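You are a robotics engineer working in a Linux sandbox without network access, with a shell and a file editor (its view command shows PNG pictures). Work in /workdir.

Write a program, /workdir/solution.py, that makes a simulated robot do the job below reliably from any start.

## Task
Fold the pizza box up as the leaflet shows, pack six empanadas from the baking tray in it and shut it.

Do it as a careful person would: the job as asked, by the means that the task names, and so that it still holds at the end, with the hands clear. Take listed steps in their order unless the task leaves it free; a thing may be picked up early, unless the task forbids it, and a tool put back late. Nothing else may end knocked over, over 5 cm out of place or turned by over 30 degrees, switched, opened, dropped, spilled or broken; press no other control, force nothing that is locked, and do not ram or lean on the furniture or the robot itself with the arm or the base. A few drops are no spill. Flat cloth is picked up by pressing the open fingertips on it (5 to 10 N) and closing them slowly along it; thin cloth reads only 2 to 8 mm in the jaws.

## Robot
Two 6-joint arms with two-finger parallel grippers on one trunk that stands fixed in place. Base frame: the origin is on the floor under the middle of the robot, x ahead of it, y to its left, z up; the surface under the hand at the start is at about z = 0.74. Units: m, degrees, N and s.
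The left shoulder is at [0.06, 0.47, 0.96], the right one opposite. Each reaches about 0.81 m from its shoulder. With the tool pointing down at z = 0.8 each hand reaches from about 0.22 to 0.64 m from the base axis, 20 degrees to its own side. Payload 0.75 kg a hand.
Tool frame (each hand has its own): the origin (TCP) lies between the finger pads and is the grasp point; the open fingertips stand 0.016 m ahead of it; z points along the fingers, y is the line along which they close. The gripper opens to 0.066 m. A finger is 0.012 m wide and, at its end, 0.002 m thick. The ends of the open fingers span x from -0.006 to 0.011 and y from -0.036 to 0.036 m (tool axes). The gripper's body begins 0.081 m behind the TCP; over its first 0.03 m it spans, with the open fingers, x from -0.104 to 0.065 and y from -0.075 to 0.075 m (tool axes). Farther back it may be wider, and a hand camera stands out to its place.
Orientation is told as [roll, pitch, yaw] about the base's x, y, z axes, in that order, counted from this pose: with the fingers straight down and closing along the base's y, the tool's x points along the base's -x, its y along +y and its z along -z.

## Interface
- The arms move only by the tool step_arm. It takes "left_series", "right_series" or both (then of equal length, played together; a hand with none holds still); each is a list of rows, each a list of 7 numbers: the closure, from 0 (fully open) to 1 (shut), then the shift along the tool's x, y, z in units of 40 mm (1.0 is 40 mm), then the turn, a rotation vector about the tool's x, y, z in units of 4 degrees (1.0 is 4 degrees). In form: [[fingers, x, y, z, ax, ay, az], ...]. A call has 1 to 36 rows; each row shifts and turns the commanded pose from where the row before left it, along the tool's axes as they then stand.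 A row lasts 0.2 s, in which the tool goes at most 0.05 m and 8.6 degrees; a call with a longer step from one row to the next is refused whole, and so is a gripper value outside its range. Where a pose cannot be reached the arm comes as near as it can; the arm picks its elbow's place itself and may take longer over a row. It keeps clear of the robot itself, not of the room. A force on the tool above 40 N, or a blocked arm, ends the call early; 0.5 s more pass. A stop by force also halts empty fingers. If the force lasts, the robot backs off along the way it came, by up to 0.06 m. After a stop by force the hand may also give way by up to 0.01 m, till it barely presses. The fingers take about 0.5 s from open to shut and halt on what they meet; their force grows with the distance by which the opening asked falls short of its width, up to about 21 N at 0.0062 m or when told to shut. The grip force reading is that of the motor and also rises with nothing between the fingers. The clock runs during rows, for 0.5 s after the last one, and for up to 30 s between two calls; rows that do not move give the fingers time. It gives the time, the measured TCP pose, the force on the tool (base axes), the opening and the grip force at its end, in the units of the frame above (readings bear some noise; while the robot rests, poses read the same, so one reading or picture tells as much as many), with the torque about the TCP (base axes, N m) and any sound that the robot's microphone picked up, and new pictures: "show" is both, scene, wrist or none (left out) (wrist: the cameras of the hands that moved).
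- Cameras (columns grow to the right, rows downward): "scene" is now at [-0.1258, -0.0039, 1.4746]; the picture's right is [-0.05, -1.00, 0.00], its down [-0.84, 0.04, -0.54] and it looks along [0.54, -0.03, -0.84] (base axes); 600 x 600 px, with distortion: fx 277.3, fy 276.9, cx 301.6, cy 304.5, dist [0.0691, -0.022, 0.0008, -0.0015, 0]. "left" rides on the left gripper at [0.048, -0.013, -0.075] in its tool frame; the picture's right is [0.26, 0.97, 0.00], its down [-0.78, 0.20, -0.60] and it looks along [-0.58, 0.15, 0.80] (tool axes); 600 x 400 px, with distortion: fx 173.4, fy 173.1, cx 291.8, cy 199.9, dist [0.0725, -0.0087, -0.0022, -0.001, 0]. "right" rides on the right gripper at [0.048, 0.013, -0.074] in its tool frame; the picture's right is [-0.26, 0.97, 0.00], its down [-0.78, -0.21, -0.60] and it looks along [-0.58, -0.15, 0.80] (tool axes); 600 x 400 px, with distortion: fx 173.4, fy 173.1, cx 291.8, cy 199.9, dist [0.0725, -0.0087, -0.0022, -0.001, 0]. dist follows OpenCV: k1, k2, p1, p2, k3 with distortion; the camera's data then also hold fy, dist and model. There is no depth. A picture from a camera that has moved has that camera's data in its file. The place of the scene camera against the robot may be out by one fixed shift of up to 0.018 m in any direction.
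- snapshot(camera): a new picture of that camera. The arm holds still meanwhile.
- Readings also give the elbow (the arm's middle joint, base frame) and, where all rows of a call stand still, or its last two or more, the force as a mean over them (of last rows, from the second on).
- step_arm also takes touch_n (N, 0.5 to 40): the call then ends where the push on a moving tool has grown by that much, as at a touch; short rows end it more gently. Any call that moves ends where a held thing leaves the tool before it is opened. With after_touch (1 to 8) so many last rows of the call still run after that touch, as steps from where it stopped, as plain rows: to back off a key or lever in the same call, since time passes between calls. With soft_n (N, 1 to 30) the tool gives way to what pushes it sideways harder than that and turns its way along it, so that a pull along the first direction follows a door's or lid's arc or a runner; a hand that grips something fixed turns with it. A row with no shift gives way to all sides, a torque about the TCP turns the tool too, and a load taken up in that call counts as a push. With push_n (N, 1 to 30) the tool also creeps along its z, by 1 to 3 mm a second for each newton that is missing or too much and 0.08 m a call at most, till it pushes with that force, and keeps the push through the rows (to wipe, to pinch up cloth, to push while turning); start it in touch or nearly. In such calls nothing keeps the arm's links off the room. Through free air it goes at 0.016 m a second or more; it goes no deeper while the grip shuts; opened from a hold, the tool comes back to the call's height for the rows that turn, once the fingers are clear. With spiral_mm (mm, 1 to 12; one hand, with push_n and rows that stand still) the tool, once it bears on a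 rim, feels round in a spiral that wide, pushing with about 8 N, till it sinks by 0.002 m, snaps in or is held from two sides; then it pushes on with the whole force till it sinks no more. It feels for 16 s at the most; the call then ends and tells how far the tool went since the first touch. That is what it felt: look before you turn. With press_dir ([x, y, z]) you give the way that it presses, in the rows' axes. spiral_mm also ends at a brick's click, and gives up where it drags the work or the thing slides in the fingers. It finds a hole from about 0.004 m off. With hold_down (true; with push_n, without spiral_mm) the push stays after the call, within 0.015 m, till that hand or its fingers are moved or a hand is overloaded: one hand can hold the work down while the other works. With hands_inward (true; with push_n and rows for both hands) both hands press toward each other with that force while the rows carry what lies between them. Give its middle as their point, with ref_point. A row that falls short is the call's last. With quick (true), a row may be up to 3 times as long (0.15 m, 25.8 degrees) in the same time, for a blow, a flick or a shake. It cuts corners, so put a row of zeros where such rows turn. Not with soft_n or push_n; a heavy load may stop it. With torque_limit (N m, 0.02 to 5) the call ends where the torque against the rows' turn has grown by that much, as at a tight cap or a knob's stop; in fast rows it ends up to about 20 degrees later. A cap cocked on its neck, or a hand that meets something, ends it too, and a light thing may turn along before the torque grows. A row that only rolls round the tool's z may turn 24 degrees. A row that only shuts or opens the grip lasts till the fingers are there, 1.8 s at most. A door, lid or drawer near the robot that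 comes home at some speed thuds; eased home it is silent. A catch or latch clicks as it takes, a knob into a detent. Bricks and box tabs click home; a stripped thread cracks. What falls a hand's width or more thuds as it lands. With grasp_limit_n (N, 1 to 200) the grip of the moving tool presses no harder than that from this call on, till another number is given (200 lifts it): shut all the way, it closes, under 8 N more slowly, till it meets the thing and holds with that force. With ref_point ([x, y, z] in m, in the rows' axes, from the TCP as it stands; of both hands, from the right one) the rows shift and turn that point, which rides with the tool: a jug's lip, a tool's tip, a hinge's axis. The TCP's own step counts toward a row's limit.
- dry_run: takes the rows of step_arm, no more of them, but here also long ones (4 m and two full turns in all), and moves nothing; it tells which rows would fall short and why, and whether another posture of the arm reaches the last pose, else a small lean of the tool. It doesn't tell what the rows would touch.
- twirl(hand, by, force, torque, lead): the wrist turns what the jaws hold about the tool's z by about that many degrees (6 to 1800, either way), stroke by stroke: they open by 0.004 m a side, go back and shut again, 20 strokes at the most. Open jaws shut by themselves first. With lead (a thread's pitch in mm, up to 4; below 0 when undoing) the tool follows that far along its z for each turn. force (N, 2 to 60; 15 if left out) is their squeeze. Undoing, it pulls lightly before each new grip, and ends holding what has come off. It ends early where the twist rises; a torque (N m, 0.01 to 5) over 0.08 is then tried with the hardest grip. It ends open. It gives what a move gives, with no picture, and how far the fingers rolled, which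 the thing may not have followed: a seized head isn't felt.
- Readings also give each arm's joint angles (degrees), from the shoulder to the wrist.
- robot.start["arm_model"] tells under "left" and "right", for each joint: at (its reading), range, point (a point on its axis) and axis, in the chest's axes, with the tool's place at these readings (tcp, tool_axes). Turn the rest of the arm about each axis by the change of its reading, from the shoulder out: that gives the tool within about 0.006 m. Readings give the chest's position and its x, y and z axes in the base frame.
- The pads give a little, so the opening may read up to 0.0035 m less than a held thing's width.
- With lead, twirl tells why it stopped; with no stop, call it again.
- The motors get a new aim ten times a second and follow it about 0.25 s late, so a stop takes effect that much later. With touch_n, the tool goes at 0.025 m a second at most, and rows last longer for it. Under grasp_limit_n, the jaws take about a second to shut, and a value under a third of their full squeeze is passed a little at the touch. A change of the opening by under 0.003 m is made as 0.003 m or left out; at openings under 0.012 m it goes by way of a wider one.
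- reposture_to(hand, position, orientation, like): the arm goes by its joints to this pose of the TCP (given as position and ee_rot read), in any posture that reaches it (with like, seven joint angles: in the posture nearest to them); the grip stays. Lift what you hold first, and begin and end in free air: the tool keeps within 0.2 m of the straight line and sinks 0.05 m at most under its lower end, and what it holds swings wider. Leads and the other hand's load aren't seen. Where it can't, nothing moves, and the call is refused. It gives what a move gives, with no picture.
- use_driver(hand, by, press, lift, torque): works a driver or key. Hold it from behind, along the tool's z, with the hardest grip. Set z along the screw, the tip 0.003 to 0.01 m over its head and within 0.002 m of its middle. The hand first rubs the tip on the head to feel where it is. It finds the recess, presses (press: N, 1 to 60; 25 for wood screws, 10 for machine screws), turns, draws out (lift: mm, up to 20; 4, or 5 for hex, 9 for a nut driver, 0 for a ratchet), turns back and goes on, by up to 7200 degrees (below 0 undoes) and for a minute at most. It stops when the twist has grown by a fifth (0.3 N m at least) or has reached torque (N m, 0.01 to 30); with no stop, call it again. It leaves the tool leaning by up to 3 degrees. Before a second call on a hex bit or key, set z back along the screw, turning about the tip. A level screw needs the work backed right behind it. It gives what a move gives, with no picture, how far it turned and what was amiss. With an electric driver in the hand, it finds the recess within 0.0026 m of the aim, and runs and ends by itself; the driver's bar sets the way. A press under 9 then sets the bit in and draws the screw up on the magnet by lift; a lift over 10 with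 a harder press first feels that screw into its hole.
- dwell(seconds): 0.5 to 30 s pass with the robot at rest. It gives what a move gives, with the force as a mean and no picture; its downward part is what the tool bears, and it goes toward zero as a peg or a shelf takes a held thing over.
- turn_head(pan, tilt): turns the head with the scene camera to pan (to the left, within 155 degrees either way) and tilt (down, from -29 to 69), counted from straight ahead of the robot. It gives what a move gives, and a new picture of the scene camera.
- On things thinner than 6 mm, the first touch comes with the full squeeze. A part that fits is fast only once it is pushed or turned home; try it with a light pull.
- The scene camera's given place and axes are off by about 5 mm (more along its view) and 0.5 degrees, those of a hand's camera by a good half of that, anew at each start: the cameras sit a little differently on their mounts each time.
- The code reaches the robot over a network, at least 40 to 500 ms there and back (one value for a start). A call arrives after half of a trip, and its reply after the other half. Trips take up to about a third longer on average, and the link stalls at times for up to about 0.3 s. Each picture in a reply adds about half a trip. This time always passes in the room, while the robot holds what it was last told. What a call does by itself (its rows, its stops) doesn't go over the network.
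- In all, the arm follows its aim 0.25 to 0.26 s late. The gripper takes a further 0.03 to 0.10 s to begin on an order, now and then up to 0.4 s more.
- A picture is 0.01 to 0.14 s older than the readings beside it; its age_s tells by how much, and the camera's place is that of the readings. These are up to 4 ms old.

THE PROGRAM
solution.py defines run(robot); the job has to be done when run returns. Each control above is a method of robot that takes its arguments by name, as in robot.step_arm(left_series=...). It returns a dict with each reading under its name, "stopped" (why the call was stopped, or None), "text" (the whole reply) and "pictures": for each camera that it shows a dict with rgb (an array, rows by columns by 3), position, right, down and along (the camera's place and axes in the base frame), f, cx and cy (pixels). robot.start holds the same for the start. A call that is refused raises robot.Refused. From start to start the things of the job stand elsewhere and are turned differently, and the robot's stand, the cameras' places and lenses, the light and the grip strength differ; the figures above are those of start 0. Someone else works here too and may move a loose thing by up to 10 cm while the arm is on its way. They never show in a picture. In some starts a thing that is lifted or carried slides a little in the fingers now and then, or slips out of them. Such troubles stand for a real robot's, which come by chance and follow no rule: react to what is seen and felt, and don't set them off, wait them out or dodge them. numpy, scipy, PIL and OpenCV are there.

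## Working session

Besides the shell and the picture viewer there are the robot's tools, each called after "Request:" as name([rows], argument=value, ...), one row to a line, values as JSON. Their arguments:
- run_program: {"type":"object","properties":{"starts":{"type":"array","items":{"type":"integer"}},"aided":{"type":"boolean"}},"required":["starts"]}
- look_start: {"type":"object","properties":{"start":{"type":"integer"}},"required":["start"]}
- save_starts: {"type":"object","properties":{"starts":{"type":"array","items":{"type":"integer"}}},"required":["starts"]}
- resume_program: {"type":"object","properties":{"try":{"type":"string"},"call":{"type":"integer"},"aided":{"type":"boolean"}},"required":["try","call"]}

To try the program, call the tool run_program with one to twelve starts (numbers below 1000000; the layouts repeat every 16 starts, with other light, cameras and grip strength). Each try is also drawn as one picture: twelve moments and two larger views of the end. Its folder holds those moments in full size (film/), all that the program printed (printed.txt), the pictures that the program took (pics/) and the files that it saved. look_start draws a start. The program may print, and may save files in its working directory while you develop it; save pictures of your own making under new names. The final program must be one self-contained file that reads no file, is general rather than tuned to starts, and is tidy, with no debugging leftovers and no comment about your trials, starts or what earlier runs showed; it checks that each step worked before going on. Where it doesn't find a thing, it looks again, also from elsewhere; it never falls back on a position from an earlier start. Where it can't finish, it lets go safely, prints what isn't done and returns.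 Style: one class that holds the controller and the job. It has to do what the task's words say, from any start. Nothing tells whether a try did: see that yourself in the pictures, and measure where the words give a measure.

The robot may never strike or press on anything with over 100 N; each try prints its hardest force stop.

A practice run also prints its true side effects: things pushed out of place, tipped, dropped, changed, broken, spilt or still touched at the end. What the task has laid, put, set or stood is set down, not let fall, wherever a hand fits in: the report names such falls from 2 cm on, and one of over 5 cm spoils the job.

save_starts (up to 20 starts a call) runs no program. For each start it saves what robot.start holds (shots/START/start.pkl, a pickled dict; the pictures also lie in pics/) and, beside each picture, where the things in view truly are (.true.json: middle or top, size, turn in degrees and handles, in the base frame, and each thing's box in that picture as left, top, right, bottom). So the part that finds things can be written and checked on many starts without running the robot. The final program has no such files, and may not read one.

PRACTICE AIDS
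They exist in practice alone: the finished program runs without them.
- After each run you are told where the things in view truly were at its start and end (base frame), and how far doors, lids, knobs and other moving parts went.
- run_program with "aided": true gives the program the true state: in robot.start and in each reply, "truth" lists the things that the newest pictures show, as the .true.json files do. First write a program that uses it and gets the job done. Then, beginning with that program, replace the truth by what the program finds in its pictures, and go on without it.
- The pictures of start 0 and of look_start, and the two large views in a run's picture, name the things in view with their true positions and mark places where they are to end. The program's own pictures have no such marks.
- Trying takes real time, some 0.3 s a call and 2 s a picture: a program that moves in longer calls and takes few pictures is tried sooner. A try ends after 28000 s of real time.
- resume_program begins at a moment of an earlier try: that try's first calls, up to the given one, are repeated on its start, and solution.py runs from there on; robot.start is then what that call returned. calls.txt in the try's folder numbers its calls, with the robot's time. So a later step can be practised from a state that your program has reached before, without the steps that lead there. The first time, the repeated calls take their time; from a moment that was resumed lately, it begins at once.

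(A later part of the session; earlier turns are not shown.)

```bash
cd /workdir; cat src/e_fold.py src/f_walls.py
```

```text
    # ---- creasing with one hand: one finger pins the card inside the crease, the other turns the panel up
    def hinge(self, name, along):
        """A place on a crease that lies on the table, the way out, the panel's width, the inner finger and the tool's lean."""
        B, i = self.box()[1], NAMES.index(name)
        out = np.cross(Z, AXIS[i])
        across = B @ (Y if abs(out[1]) > 0.5 else -X)
        K, n = self.spot(*(abs(out) * CREASE[i] + abs(AXIS[i]) * along)), B @ out
        length = (PANELS['inner' if name == 'top' else name][1] @ out).max() - CREASE[i] @ out
        return K, n, length, -np.sign(n @ across), lambda a: rot(np.cross(n, Z), a) @ tool(-Z, across)

    def bear(self, h, P, R, t, force, aside=0, **options):
        """A move that keeps the tool point t pressed on P with about that force."""
        self.press(h, at(P, R, t), load=(Z * force + aside, t), **options)
        P[2] = self.point(h, t)[2]

    def press(self, h, pose, **options):
        """A move that goes on when card slides out of the fingers."""
        for _ in range(3):
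            if self.go(h, pose, **options) or 'left the tool' not in self.now['stopped']:
                break

    def away(self, h, side, lean):
        """Lets the panel go, and stands the hand up before it leaves the card, in which a leaning fingertip can catch."""
        t, wide, R = tip(side, self.width(h)), tip(side, WIDE), self.aim[h][1]
        P = self.point(h, t)
        self.press(h, at(P, R, t), load=(Z * 7, t), rows=2)
        self.press(h, at(P, R, wide), load=(Z * 6, wide), jaws=[WIDE], step=0.004, rows=3)
        self.press(h, at(P, lean(-1), wide), load=(Z * 8, wide), turn=4)
        self.pinched = P, lean(-1), wide
        self.go(h, at(P + Z * 0.07, lean(0), wide))

    def free(self, h):
        """Rocks the fingertip where it last stood, in case the blank still clings to it."""
        P, R, t = self.pinched
        self.go(h, at(P + Z * 0.06, R, t), at(P, R, t), step=0.012)
        for a in (15, -15, 0):
            self.press(h, at(P, rot(R[:, 1], a) @ R, t), load=(Z * 10, t), turn=4)
        self.rise(h, 0.83)

    def lift(self, h, name, along):
        """Starts a crease: the outer pad takes the cut edge up by friction."""
        K, n, length, side, lean = self.hinge(name, along)
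        inner, outer, E, level, force = tip(side, WIDE), tip(-side, WIDE), K + n * (length + 0.004), -2.3, 22
        self.go(h, at(E + Z * 0.01, lean(-7), outer), jaws=WIDE)
        self.settle(h, tries=2)
        self.go(h, at(E - Z * 0.001, lean(-7), outer), load=(Z * 3, outer), step=0.004)
        E = np.r_[E[:2], self.point(h, outer)[2]] - n * 0.007
        self.go(h, at(E, lean(-7), outer), load=(Z * 2, outer), step=0.003)
        P = E - n * WIDE + Z * CARD
        self.go(h, at(P, lean(level - 0.3), inner), load=(Z * 10, inner * [1, 0.3, 1]), turn=1.5)
        P = self.point(h, inner)
        self.bear(h, P, lean(level), inner, force, rows=2)
        for _ in range(3):
            w = self.width(h) - 0.002
            self.bear(h, P, lean(level), tip(side, w), force, n * 6, jaws=w - 0.004, rows=2)
            if self.width(h) > w - 0.002:
                break
        d, reached = max(self.width(h) - length, 0.004), 0
        self.note('d%.0f' % (d * 1000))
        for a, squeeze in ((2, 6), (5, 7), (9, 8), (13, 8), (18, 8), (24, 8), (31, 7), (38, 6)):
            w = d * np.cos(np.radians(a)) + np.sqrt(length ** 2 - (d * np.sin(np.radians(a))) ** 2)
            P -= n * 0.001
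            self.bear(h, P, lean(level + a), tip(side, w), force, n * 7, jaws=w - squeeze / 1000, turn=2, rows=2)
            self.trail(h, a, w, P, n, side)
            if self.width(h) < w - squeeze / 1000 + 0.001:
                break
            reached, force = a, min(28, force + np.clip(35.5 - np.linalg.norm(self.force(h)), -2, 2))
        self.probe(h, name)
        self.away(h, side, lean)
        return reached * 1.25

    def bend(self, h, name, along, top):
        """Takes a started crease further, the hand leaning over with the panel's edge."""
        K, n, length, side, lean = self.hinge(name, along)
        start = self.angle(name)
        force, aside, first = np.interp(start, [10, 40], [24, 20]), np.interp(start, [10, 40], [3, 1]), min(0, start / 7.5 - 2.7)
        d = min(length * 0.92, WIDE - 0.004 - rim(length, 0, start, 0)[0])
        w = min(WIDE, rim(length, d, start, 0)[0] + 0.007)
        P = self.pin(h, K - n * d, lean(first), tip(side, w), length * np.sin(np.radians(start)), force)
        d = (K - P) @ n
        up = rim(length, d, start, first)[1]
        for a in (first, 6, 15, 25, 35, 45)[:5 + (start > 16)]:
            angles = np.arange(a - 5, a + 90, 0.25)
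            angle = min(top, angles[np.argmin([abs(rim(length, d, b, a)[1] - up) for b in angles])])
            w, squeeze = span(length, d, angle, a), np.interp(angle - a, [10, 20, 35, 60], [0.008, 0.0065, 0.004, 0.002])
            self.bear(h, P, lean(a), tip(side, w), force, n * aside, jaws=[w - squeeze], turn=2.5, rows=3)
        while 90 < angle < top and rim(length, d, min(top, angle + 12), 45)[0] > 0.002:
            angle = min(top, angle + 12)
            w = span(length, d, angle, 45)
            self.bear(h, P, lean(45), tip(side, w), force, jaws=[max(0, w - 0.003)], rows=3)
        self.trail(h, angle, w, P, n, side)
        self.probe(h, name)
        self.away(h, side, lean)
        return angle

    def flatten(self, h, name, along, top):
        """Lays a standing panel over inward, so that it springs back to upright."""
        K, n, length, side, lean = self.hinge(name, along)
        start = self.angle(name)
        d = min(length + 0.003, WIDE - 0.004 - rim(length, 0, start, 0)[0])
        P = self.pin(h, K - n * d, lean(0), tip(side, WIDE), length, 22)
        d = (K - P) @ n
        for angle in np.r_[start + 3, np.arange(100, top - 5, 15), top]:
            u, v = rim(min(length - 0.012, d - 0.008), d, angle, 0)
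            v = max(v + 0.001, 0.001)
            a = min(38, np.degrees(np.arctan2(v, u))) if angle > 90 else 20
            w = max(np.hypot(u, v), span(length, d, angle, a)) if angle < 90 + a else np.hypot(u, v)
            self.bear(h, P, lean(a), tip(side, w), 22, jaws=[min(WIDE, w - 0.001)],
                      turn=3, rows=2)
            self.trail(h, angle, w, P, n, side)
        self.probe(h, name)
        self.away(h, side, lean)
        return top

    def pin(self, h, P, R, t, clear, force):
        """Sets the inner fingertip down on the card at P and presses; gives where it has come to stand."""
        self.go(h, at(P + Z * max(0.012, clear + 0.008), R, t), jaws=2 * abs(t[1]))
        self.settle(h, tries=2)
        self.go(h, at(P + Z * 0.008, R, t), at(P + Z * 0.002, R, t), load=(Z * 5, t), step=0.006)
        P = self.point(h, t)
        self.bear(h, P, R, t, force, rows=2)
        return P

    def drag(self, home, where):
        """Slides the box till its point `where` is at home, with fingertips pressed on it; to turn it takes both hands."""
        start, helper = self.spot(*where, 0), (0, 0.15 if self.angle('front') < 5 else 0.05, 35)
        shift, turn = np.r_[home + where - start[:2], 0], -self.x[2]

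        def carried(pose, part=1):
            T = spin(2, turn * part)
            return start + shift * part + T @ (pose[0] - start), T @ pose[1]

        def fits(h, pose):
            return all(p[0] > 0.29 and reachable(h, (p + (p - shoulder(h)) * [0.03, 0.03, 0], R))
                       for p, R in (pose, carried(pose)))
        if abs(turn) < 0.06 or not fits('left', self.pinning('left', *helper, 0)):
            turn = 0
        places = [(0, -0.25), (-0.04, -0.25), (-0.04, -0.32), (0.05, -0.2), (0, -0.05), (0.04, -0.05), (0.04, 0.03)]
        poses = [at(self.spot(*place, 0), self.box()[1] @ R) for place in places[:4 if turn else 7]
                 for R in (DOWN, tool(-Z, -X))]
        poses, (p0, R0) = [pose for pose in poses if fits('right', pose)], self.aim['right']
        if not poses:
            raise GiveUp('the box is out of reach')
        p, R = min(poses, key=lambda pose: np.linalg.norm(pose[0] - p0) - np.trace(pose[1].T @ R0))
        self.over('right', (p + Z * 0.015, R), jaws=0.06)
        self.go('right', (p + Z * 0.01, R), (p + Z * 0.002, R), load=(Z * 16, tip()), step=0.003)
        if turn:
            self.pin_box('left', *helper)
        begin = {h: at(self.point(h, tip()), self.aim[h][1]) for h in ('right', 'left')[:1 + bool(turn)]}
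        moves = {h: carried(pose)[0] - pose[0] for h, pose in begin.items()}
        parts = np.linspace(0, 1, int(max(map(np.linalg.norm, moves.values())) / 0.008) + 3)[1:]
        self.play({h: self.lay(h, [carried(pose, part) for part in parts],
                               load=(Z * 16 + moves[h] * 7 / (np.linalg.norm(moves[h]) + 0.002), tip()))
                   for h, pose in begin.items()})
        for h in begin:
            self.settle(h, 0.004, 2)
            self.show('dragged', h)
        self.x[:2], self.x[2] = carried(self.box())[0][:2], self.x[2] + turn
        self.rise('right', 0.83)
        if turn:
            self.park('left')

    def astray(self, home, where, slack=0):
        off = self.spot(*where, 0)[:2] - where - home
        return abs(self.x[2]) > 0.085 or (abs(off - slack / 2) > np.abs(slack) / 2 + np.array([0.012, 0.015])).any()

    def bring(self, x, y):
        home, where = np.array([x, y]), np.zeros(2)
        for _ in range(6):
            if not self.astray(home, where):
                return
            self.drag(home, where)
            self.look('right')
        raise GiveUp('the box does not slide into place')

    def crease(self, name, along, want, home):
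        """Folds a panel up until it stays at about that angle by itself."""
        parts, (c, B) = ('top', 'inner') if name == 'top' else (name,), self.box()
        where, home = ((self.hinge(name, along)[0] - c) @ B)[:2], np.array(home)

        def above():
            K, n, length, side, lean = self.hinge(name, along)
            return at(K + n * (length * np.cos(self.x[ANGLE[name]]) - 0.04) + Z * 0.08, lean(0))
        h, guesses, top, folds = 'right', (), 12 + want / 0.61, 0
        for _ in range(40):
            self.over(h, nearest(h, above()), jaws=WIDE)
            if not self.look(h, guesses=guesses):
                if guesses:
                    self.free(h)
                self.hover(h, above, guesses)
            start, guesses = sum(map(self.angle, parts)), ()
            if start > want - (3 if want < 70 else 4 * folds - 3):
                return
            if self.astray(home, where, -0.05 * self.hinge(name, along)[1][:2]):
                self.drag(home, where)
                continue
            if start < 8:
                most = self.lift(h, name, along)
            elif start < 72 or name[0] != 'wing':
                most = self.bend(h, name, along, 160 if name[0] == 'side' else min(top, 149))
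                folds += most > 140 and name[0] == 'side'
            else:
                most, top, folds = self.flatten(h, name, along, min(top + 13, 172)), top + 4, folds + 1
            if folds and name[0] == 'side':
                self.x[[ANGLE[ear, name[1]] for ear in ('front ear', 'back ear')]] = np.radians(-10)
            angle = max(start, 0.59 * (min(most, 148 if name[0] == 'side' else 180) - 12 * len(parts)))
            for part in parts:
                guesses = self.expect(part, *np.array([angle, max(0, start - 5), min(105, angle + 15)]) / len(parts))
            guesses = [dict.fromkeys(parts, *guess.values()) for guess in guesses]
        raise GiveUp(f'a crease does not fold: {name}')

    # ---- the walls: one hand holds the box, the other folds
    def pinning(self, h, x, y, lean, z):
        return at(self.spot(x, y, z), rot(X, SIDE[h] * lean) @ self.box()[1] @ DOWN)

    def hold(self, h, x, y, lean):
        self.hover(h, lambda: self.pinning(h, x, y, lean, 0.08))
        self.pin_box(h, x, y, lean)

    def pin_box(self, h, x, y, lean):
        """Presses the box on the table with the shut fingers, leaning away from the other hand."""
        self.over(h, self.pinning(h, x, y, lean, 0.02), jaws=0)
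        self.settle(h, tries=1)
        self.go(h, self.pinning(h, x, y, lean, 0.003), load=(Z * 4, tip()), step=0.006)
        self.go(h, at(self.point(h, tip()), self.aim[h][1]), load=(Z * 15, tip()), rows=3)
        self.show('hold', h)

    def clamp(self, h, s):
        """Takes a side wall between the fingers and presses the box down."""
        pose = lambda z: at(self.spot(s * 0.1085, -0.085, z), tool(-Z, -self.box()[1] @ X))
        for _ in range(3):
            self.hover(h, lambda: pose(0.08))
            self.go(h, pose(0.063), jaws=0.044)
            self.settle(h, tries=1)
            self.go(h, pose(0.018))
            self.settle(h, tries=1)
            self.grip(h, 0)
            self.go(h, self.aim[h], load=(Z * 8, tip()), rows=2)
            self.show('clamp', h)
            if 0.0004 < self.width(h) < 0.008:
                self.x[ANGLE['side', s]] = np.radians(89)
                return
            self.release(h)
        raise GiveUp('a side wall cannot be gripped')

    def release(self, h):
        self.go(h, self.aim[h], rows=2)
        self.grip(h, 0.03)
        self.rise(h)

    def sweep(self, h, name, want):
        """Turns an ear inward with the shut fingers until it stays at about that angle."""
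        s, end, t = name[1], 1 if name[0] == 'front ear' else -1, np.array([0.0025, 0, -0.004])

        def pose(angle, z=0.049):
            arm = lambda a: rot(Z, a) @ [0.011, 0.036, 0] + [0.1065, 0.1085, 0]
            far = max((self.spot(*arm(a) * [s, end, 0]) for a in (-30, 30, 90, 160)),
                      key=lambda p: np.linalg.norm(p - shoulder(h)))
            return at(self.spot(*arm(angle) * [s, end, 0] + Z * z), leaning(h, far, 8), t)
        guesses, top = [{name: a} for a in (self.angle(name), -40, -30, -20, -10, 0)], 12 + want / 0.59
        for _ in range(4):
            self.hover(h, lambda: pose(40, 0.12), guesses)
            start = self.angle(name)
            if start > want - 5:
                return
            first = min(start, 60) - 27
            self.go(h, pose(first, 0.09), jaws=0)
            self.go(h, pose(first))
            self.settle(h, tries=1)
            self.go(h, *[pose(a) for a in np.r_[np.arange(first + 12, top, 12), top]])
            self.settle(h, tries=1)
            self.probe(h, name)
            self.go(h, *[pose(a) for a in np.arange(top - 20, 60, -20)], pose(60), pose(55, 0.09))
            guesses, top = self.expect(name, want, max(start, want - 35), want + 10), min(top + 7, 174)
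            guesses += [{name: start}]
        raise GiveUp(f'an ear does not stay in: {name}')

    def front(self, dy, z, angle=0, r=0):
        """A place dy inside the front crease and z above it, and from there r along a panel at that angle."""
        return self.spot(-0.02, 0.111 - dy + r * np.cos(np.radians(angle)), CARD / 2 + z + r * np.sin(np.radians(angle)))

    def scoop(self, h):
        """Slides a finger under the raised front edge and swings the whole front up."""
        _, n, _, side, lean = self.hinge('front', 0)
        outer, E = tip(-side, WIDE), self.front(-0.112, 0)
        self.over(h, at(E + Z * 0.012, lean(-40), outer), jaws=WIDE)
        self.settle(h, tries=2)
        self.go(h, at(E - Z * 0.001, lean(-40), outer), load=(Z * 2, outer), step=0.004)
        E[2] = self.point(h, outer)[2]
        self.go(h, at(E - n * 0.02, lean(-40), outer), load=(Z * 2, outer), step=0.003)
        self.show('under', h, -side)
        for part in np.split(np.arange(4.0, 92, 5), 3):
            self.go(h, *[at(self.front(0, 0, a - 1.3, 0.086), lean(a / 6 - 40), outer) for a in part],
                    load=(rot(np.cross(n, Z), part[-1] - 90) @ n * 2, outer), step=0.008)
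        self.probe(h, 'front')
        p, R = self.aim[h]
        self.go(h, (p + n * 0.03, R), (p + n * 0.07 + Z * 0.02, R), (p + n * 0.07 + Z * 0.04, R))

    def stand(self, h):
        """Pushes the front wall upright and turns what rises above it inward."""
        _, n, _, side, lean = self.hinge('front', 0)
        inner, fold = tip(side, WIDE), self.angle('top') + self.angle('inner')
        if fold > 60:
            self.over(h, at(self.front(0.008, 0.073), lean(-30), inner), 0.88, WIDE)
            self.go(h, at(self.front(0.053, 0.073), lean(-30), inner), step=0.005)
            return
        angles = np.linspace(min(60, self.angle('front')) - 12, 90, 6)
        widths = np.interp(angles, [35, 75], [0.012, WIDE])
        poses = [at(self.front(0, 0, a - 2.6, 0.088), lean(-25), tip(side, w)) for a, w in zip(angles, widths)]
        self.over(h, (poses[0][0] + n * 0.02, poses[0][1]), 0.88, widths[0])
        self.go(h, *poses, jaws=widths, step=0.01)
        self.settle(h, tries=1)
        for a, r in ((120, 0.042), (145, 0.04), (160, 0.038)):
            self.go(h, at(self.front(0, 0.049, a - 3, r), lean(-30), inner), step=0.005,
                    load=(rot(np.cross(n, Z), a - 90) @ n * 0.25 / r, inner))

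    def wrap(self, h, path):
        """Leads the inner fingertip along a path (mm inward, mm up, lean, force), the outer one backing the front wall.

        Tells whether the card has let it get there."""
        _, n, _, side, lean = self.hinge('front', 0)
        for dy, z, a, force in path:
            w, P = (dy / 1000 + CARD / 2) / np.cos(np.radians(a)), self.front(dy / 1000, z / 1000)
            self.press(h, at(P, lean(a), tip(side, w)), jaws=[w - 0.001], rows=4, load=(Z * force + n, tip(side, w)))
            self.note('%d,%d:w%.0f/F%.0f/z%.0f' % (dy, z, (self.width(h) - w) * 1000, self.force(h)[2], (self.point(h, tip(side, self.width(h))) - P)[2] * 1000))
        self.probe(h, 'top', 'inner', ('side', 1), ('side', -1), ('front ear', 1), ('front ear', -1))
        return self.point(h, tip(side, self.width(h)))[2] < P[2] + 0.005

    def roll(self, h, other):
        """Turns the inner wall down behind the front wall and squeezes the two together; tells whether it has them."""
        n, s = self.hinge('front', 0)[1], min((1, -1), key=lambda s: self.angle(('side', s)))
        for attempt in range(5):
            if self.wrap(h, [(36, 61, -30, 7), (26, 57, -30, 10), (20, 54, -30, 12), (20, 51, -30, 13), (30, 49, -25, 9),
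                             (42, 47, -20, 7), (48, 41, -12, 6)]):
                break
            # The ear of a side wall that leans outward stands proud and props the inner wall.
            self.x[[ANGLE[k] for k in ('front', 'top', 'inner')]] = np.radians([91, 66, 14])
            (self.release if attempt else self.rise)(other)
            self.clamp(other, s * (-1) ** attempt)
            self.wrap(h, [(36, 61, -30, 0)])
        else:
            self.rise(h)
            self.release(other)
            return False
        self.wrap(h, [(46, 31, -5, 6), (42, 23, 0, 7), (36, 17, 0, 9), (31, 11, 0, 12), (29, 3, 0, 14)])
        p, R = self.aim[h]
        self.go(h, (p, R), rows=3, load=(Z * 2, tip()))
        for w in (0.024, 0.018, 0.012, 0.006, 0.002, 0.002):
            self.press(h, (p + n * (0.03 - np.clip(self.width(h), 0.009, w + 0.008)) / 2, R), jaws=[w], rows=5, load=(Z, tip()))
        self.show('squeezed', h)
        doubled = 0.006 < self.width(h) < 0.012
        if doubled:
            p = at(np.r_[self.point(h, tip())[:2], self.front(0, 0.002)[2]], R)[0]
            for force in (22, 14):
                self.go(h, (p, R), load=(Z * force, tip()), rows=3)
            self.show('down', h)
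            for w in (0.005, 0.008, 0.011, 0.014, 0.018):
                self.press(h, (p, R), jaws=[w], load=(Z * 14, tip()), rows=5)
        self.grip(h, 0.03)
        self.rise(h)
        (self.release if attempt else self.rise)(other)
        return doubled

    def seat(self, h, x):
        """Presses on the front wall's top, so that the inner wall's tabs go home."""
        leans = [rot(X, SIDE[h] * a) @ tool(-Z, self.box()[1] @ X) for a in (0, 6, 12, 18)]
        R = next((R for R in leans if reachable(h, at(self.spot(x + 0.008, 0.1, 0.068), R))), leans[-1])
        pose = lambda z: at(self.spot(x, 0.1065, z), R)
        self.over(h, pose(0.068), jaws=0.05)
        self.settle(h, tries=2)
        self.go(h, pose(0.053), load=(Z * 5, tip()), step=0.005)
        P = self.point(h, tip())
        for force in (12, 20, 28):
            self.go(h, at(P - Z * 0.001, self.aim[h][1]), load=(Z * force, tip()), rows=3)
        self.show('seat', h)
        self.probe(h, 'top', 'inner')
        self.rise(h)
```

```bash
cd /workdir; cat src/g_lid.py src/h_pack.py src/i_job.py src/z_run.py
```

```text
    # ---- the lid
    def on_lid(self, back, lid, r, up=0.0):
        """A place on the lid's middle line, r from its crease and up from it on the inside."""
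        p = rot(-X, back) @ (rot(-X, lid) @ [0, -r, up] - Y * 0.0505)
        return self.spot(*p + [0, -0.112, CARD / 2])

    def hoist(self, h):
        """Takes the lid by its flap and raises it, so that the back wall is creased and the lid stays off the table."""
        _, n, _, side, lean = self.hinge('flap', 0)

        def pose(angle, lid=0, off=0.0):
            R = rot(np.cross(self.box()[1] @ -Y, Z), angle + max(62, self.angle('flap')) - 90)
            return at(self.on_lid(angle - lid, lid, 0.2095) + R @ Z * (0.018 + off),
                      R @ rot(n, np.interp(angle, [45, 75], [0, 18])) @ self.hinge('flap', 0)[4](0))
        self.hover(h, lambda: pose(self.angle('back'), off=0.07))
        start = self.angle('back')
        self.go(h, pose(start, off=0.04), jaws=0.04)
        self.settle(h, tries=2)
        self.go(h, pose(start))
        self.settle(h, tries=1)
        self.grip(h, 0, grasp_limit_n=10)
        self.show('flap', h)
        self.go(h, *[pose(a, min(13, 0.45 * (a - start))) for a in np.linspace(start + 5, 80, 17)], step=0.012)
        self.probe(h, 'back', 'lid', 'flap')
        self.go(h, *[pose(a) for a in np.arange(70, 23, -4)], step=0.012)
        self.grip(h, 0.04, grasp_limit_n=200)
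        self.go(h, pose(26, off=0.07))

    def swing(self, h, stop):
        """Carries the lid over on the back of one hand's shut fingers, while the other keeps the box from sliding."""
        B = self.box()[1]
        brace = lambda y, z: at(self.spot(0, y, z), tool(-Z - self.box()[1] @ Y, self.box()[1] @ Y))
        self.hover(stop, lambda: brace(0.126, 0.11), z=0.88)
        self.go(stop, brace(0.126, 0.03), jaws=0, grasp_limit_n=200)
        self.settle(stop, tries=1)
        self.go(stop, brace(0.116, 0.03))
        R, start = self.hinge('flap', 0)[4](-45), self.angle('back') + self.angle('lid') - 3

        def pose(angle):
            lid = max(min(12, 0.2 * angle), angle - 90)
            return at(self.on_lid(angle - lid, lid, np.interp(angle, [110, 140], [0.188, 0.1]), -0.003), R)
        self.over(h, at(self.on_lid(0, 0, 0.26, 0.03), R), 0.95, 0)
        self.go(h, pose(start))
        self.go(h, *[pose(a) for a in np.linspace(start + 4, 125, 28)], step=0.012)
        self.probe(stop, 'back', 'lid', 'flap', ('wing', 1), ('wing', -1))
        self.go(h, *[pose(a) for a in np.linspace(129, 150, 7)], step=0.012)
        self.show('swung', h)
        self.probe(stop, 'back', 'lid', 'flap', ('wing', 1), ('wing', -1))

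    def tuck(self, h, other):
        """Lowers the lid with one finger while the second bends the flap in behind the front wall."""
        _, n, _, side, lean = self.hinge('front', 0)
        top = lambda lid: self.on_lid(90, lid, 0.185, -0.002)

        def pinch(lid, place, load):
            gap = place - top(lid)
            w = np.linalg.norm(gap)
            self.press(h, at(top(lid), lean(np.degrees(np.arcsin(gap[2] / w))), tip(side, w)), jaws=[min(w, WIDE)],
                       step=0.004, rows=3, load=(load, tip(-side, w)))
            self.note('%d:w%.0f' % (lid, (self.width(h) - w) * 1000))
            self.probe(h, 'back', 'lid', 'flap')
        inner, (p, R) = tip(side, 0.056), self.aim[h]
        self.go(h, (p + n * 0.04 + Z * 0.01, R), (p + n * 0.08 + Z * 0.12, R), at(top(60) + n * 0.06 + Z * 0.03, lean(-15), inner),
                at(top(60) + Z * 0.02, lean(-15), inner), jaws=[0, 0, 0.056, 0.056])
        self.settle(h, tries=1)
        self.go(h, at(top(64), lean(-15), inner), step=0.008)
        (p, R), Q, T = self.aim[other], self.spot(0, -0.126, 0.02), tool(-Z * 0.866 + n * 0.5, self.box()[1] @ X)
        self.go(other, (p - R[:, 2] * 0.04, R), at(Q - n * 0.03 + Z * 0.1, T), at(Q - n * 0.02, T), at(Q + n * 0.004, T), jaws=0.05)
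        for lid, flap, d in ((68, 75, 0.03), (72, 92, 0.028), (76, 97, 0.026), (80, 95, 0.025), (82, 92, 0.022), (84, 88, 0.017)):
            down = self.box()[1] @ rot(-X, 90 + lid + flap) @ [0, -d, -0.002]
            pinch(lid, self.on_lid(90, lid, 0.2095) + down, n * 3 + Z * 3 * (lid > 79))
        for lid, y in ((86, 0.112), (87, 0.135)):
            pinch(lid, self.spot(0, y, 0.056), Z * 2)
        inner = tip(side, WIDE)
        self.go(h, at(top(89), lean(-12), inner), jaws=[WIDE], step=0.004, load=(Z * 6, inner))
        self.probe(h, 'back', 'lid', 'flap')
        p, R = self.aim[other]
        self.go(other, (p - n * 0.03, R))
        self.rise(other)
        p, R = self.aim[h]
        self.go(h, (p + Z * 0.02, R), step=0.004)
        self.rise(h, 0.9)

    # ---- the empanadas
    def stock(self, h):
        """The empanadas that the head sees outside the box, and how many of them cover a part of its floor."""
        self.look()
        (c, B), mask = self.box(), crust(self.view('scene'), self.x)
        outside = [e for e in pastries(mask)
                   if np.linalg.norm((e[0] - shoulder(h))[:2]) < 0.72 and max(abs((e[0] - c) @ B)) > 0.105]
        dough = (np.argwhere(mask) * CELL + AREA[:, 0] - c[:2]) @ B[:2, :2]
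        return outside, lambda middle, half: (abs(dough - middle) < half).all(1).sum() * CELL ** 2 / 0.00207

    def take(self, h, place, along, lean):
        """Grips an empanada softly across its width; gives the tool point that stands for its foot, or None."""
        t = np.array([0, 0, 0.012])

        def pose(z):
            u = along if along @ (place - shoulder(h)) > 0 else -along
            poses = [at(place + Z * (self.x[3] + 0.0095 + 0.007 * np.sin(np.radians(a))),
                        rot(np.cross(u, Z), a) @ tool(-Z, np.cross(Z, u)), t) for a in (lean, lean - 10, lean + 12, lean + 24)]
            p, R = next((p for p in poses if all(reachable(h, (p[0] + Z * k, p[1])) for k in (0, 0.12))), poses[0])
            return p + Z * z, R
        for _ in range(3):
            self.over(h, pose(0.07), 0.87, WIDE)
            near = [e for e in pastries(crust(self.view(h), self.x)) if np.linalg.norm(e[0] - place) < 0.04]
            if not near:
                return None
            old, (place, along) = place, min(near, key=lambda e: np.linalg.norm(e[0] - place))
            if np.linalg.norm(place - old) < 0.015:
                break
        self.spotted(place, along)
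        self.go(h, pose(0.035), jaws=0.058)
        self.settle(h, tries=2)
        self.go(h, pose(0), step=0.012)
        self.settle(h, tries=1)
        self.grip(h, 0, grasp_limit_n=4)
        self.show('got', h)
        foot = (place + Z * (self.x[3] + 0.004) - self.pose(h)[0]) @ self.pose(h)[1]
        self.taken = h, pose(0)
        self.rise(h, 0.83)
        return foot if self.width(h) > 0.015 else None

    def put(self, h, foot, x, y, lean):
        """Sets the held empanada down in the box, lengthwise; tells whether it was still in the fingers."""
        def pose(z):
            u = self.box()[1] @ -Y
            return at(self.spot(x, y, z + CARD), rot(np.cross(u, Z), lean) @ tool(-Z, np.cross(Z, u)), foot)
        self.hover(h, lambda: pose(0.07), z=0.83, jaws=None)
        if self.width(h) < 0.015:
            return False
        self.go(h, pose(0.02))
        self.settle(h, tries=1)
        self.go(h, pose(0), step=0.008)
        self.settle(h, tries=1)
        self.show('set', h)
        self.grip(h, min(WIDE, self.width(h) + 0.013))
        self.taken = None
        self.rise(h, 0.84)
        return True

    # ---- the job
    def side_walls(self):
        self.crease(('side', -1), 0, 86, (0.412, -0.175))
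        self.crease(('side', 1), 0, 86, (0.4, -0.175))

    def front_edge(self):
        self.crease('top', -0.02, 9, (0.37, -0.18))
        self.bring(0.378, -0.113)

    def front_ears(self):
        self.front_edge()
        for s in (1, -1):
            stood = self.x[ANGLE['side', s]]
            self.clamp('right', s)
            self.sweep('left', ('front ear', s), 88)
            self.release('right')
            self.x[ANGLE['side', s]] = stood

    def steady_front(self, guesses=()):
        self.park('left')
        self.bring(0.375, -0.115)
        self.hold('right', -0.02, -0.03, 30)
        self.hover('left', lambda: at(self.front(-0.085, 0.095), self.hinge('front', 0)[4](-25)), guesses)

    def raise_front(self):
        for attempt in range(4):
            if attempt:
                self.park('left')
                self.x[[ANGLE['top'], ANGLE['inner']]] = 0
                self.front_edge()
            self.steady_front()
            self.scoop('left')
            self.look('left', guesses=self.expect('front', 39, 0, 54))
            if self.angle('front') > 20:
                return
        raise GiveUp('the front does not come up')

    def lock_front(self):
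        names, clicks = ('front', 'top', 'inner'), self.clicks
        states = [dict(zip(names, s)) for s in [(90, 80, 100), (54, 55, 60), (54, 55, 44), (54, 55, 28), (54, 35, 10),
                                                (54, 20, 35), (54, 10, 5), (42, 55, 44), (42, 35, 10)]]
        for attempt in range(4):
            if attempt:
                self.steady_front(states)
            self.stand('left')
            doubled = self.roll('left', 'right')
            self.park('right')
            self.x[[ANGLE[k] for k in names]] = np.radians(list(states[0 if doubled else 2].values()))
            self.look('left', guesses=states if doubled else states[1:])
            for x in (0, 0.055, -0.055):
                if self.angle('front') > 80 and self.clicks < clicks + 2:
                    self.seat('left', x)
                    self.look('left', guesses=states)
            if self.angle('front') > 80:
                for name in names + (('side', 1), ('side', -1), ('front ear', 1), ('front ear', -1)):
                    self.x[ANGLE[name]] = np.radians(90)
                return
        raise GiveUp('the front wall does not lock')

    def back_ears(self):
        self.hold('left', 0, 0.05, 30)
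        for s in (1, -1):
            self.sweep('right', ('back ear', s), 90)
        self.park('left')

    def lid_flaps(self):
        self.crease(('wing', -1), -0.27, 88, (0.395, -0.05))
        self.crease(('wing', 1), -0.25, 88, (0.385, -0.04))
        self.crease('flap', 0, 58, (0.365, -0.04))

    def back_wall(self):
        if self.angle('back') < 12:
            self.bring(0.355, -0.015)
        for _ in range(3):
            self.rise('right', 0.88)
            self.go('right', nearest('right', (self.aim['right'][0] - Y * 0.1, self.aim['right'][1])))
            self.hold('left', 0, 0.04, 25)
            self.hoist('right')
            self.rise('left')
            self.look('right', guesses=self.expect('back', 20, 0, 36))
            if self.angle('back') > 12:
                self.park('right')
                return
        raise GiveUp('the lid does not come up')

    def pack(self):
        h, missed = 'left', []
        for attempt in range(20):
            self.park(h)
            outside, cover = self.stock(h)
            inside = cover((0, 0), 0.1)
            self.note('stock %d/%.1f' % (len(outside), inside))
            if inside > (4.5 if not self.slots else 5.3 if not outside else 5.9):
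                return
            if not outside or not self.slots:
                self.robot.turn_head(pan=(20, -15, 0)[attempt % 3], tilt=55)
                continue
            slot = min(self.slots, key=lambda s: max(cover(s[:2], (0.016, 0.028)), 0.15))
            place, along = min(outside, key=lambda e: np.linalg.norm(e[0] - shoulder(h))
                               + sum(np.linalg.norm(e[0] - p) < 0.02 for p in missed))
            foot = self.take(h, place, along, slot[2])
            if foot is None:
                missed.append(place)
            elif self.put(h, foot, *slot):
                self.slots.remove(slot)
        raise GiveUp('not all six are in the box')

    def shut(self):
        self.swing('right', 'left')
        self.tuck('left', 'right')
        self.park('left')
        self.park('right')
        self.x[[ANGLE[k] for k in ('back', 'lid', 'flap')]] = np.radians(90)
        self.look(guesses=self.expect('lid', 90, 50, 95))

    def steps(self):
        return [('find the blank', self.survey), ('fold the side walls up', self.side_walls),
                ('fold the front ears in', self.front_ears), ('fold the front wall up', self.raise_front),
                ('lock the inner wall', self.lock_front), ('fold the back ears in', self.back_ears),
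                ('fold the wings and the flap up', self.lid_flaps), ('fold the back wall up', self.back_wall),
                ('pack the empanadas', self.pack), ('shut the lid', self.shut)]

    def let_go(self):
        """Sets down what is held and takes both hands clear."""
        for h in SIDE:
            try:
                if self.taken and self.taken[0] == h and self.width(h) > 0.015 > self.jaws[h]:
                    self.over(h, self.taken[1], 0.87)
                self.go(h, self.aim[h], rows=2)
                self.grip(h, min(WIDE, self.width(h) + 0.014), grasp_limit_n=200)
                self.park(h)
            except (GiveUp, self.robot.Refused):
                self.reposture(h, np.array([0.33, -0.53 * SIDE[h], 1.0]), DOWN)
        self.taken = None

    def work(self):
        steps, setbacks = self.steps(), 0
        while steps:
            try:
                steps[0][1]()
                steps.pop(0)
            except (GiveUp, self.robot.Refused) as trouble:
                self.let_go()
                setbacks += 1
                if setbacks > 3:
                    print(f'Stopped: {trouble}. Not done: ' + ', '.join(what for what, _ in steps) + '.')
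                    return
        print('The box is folded, packed and shut.')


def run(robot):
    Job(robot).work()
```

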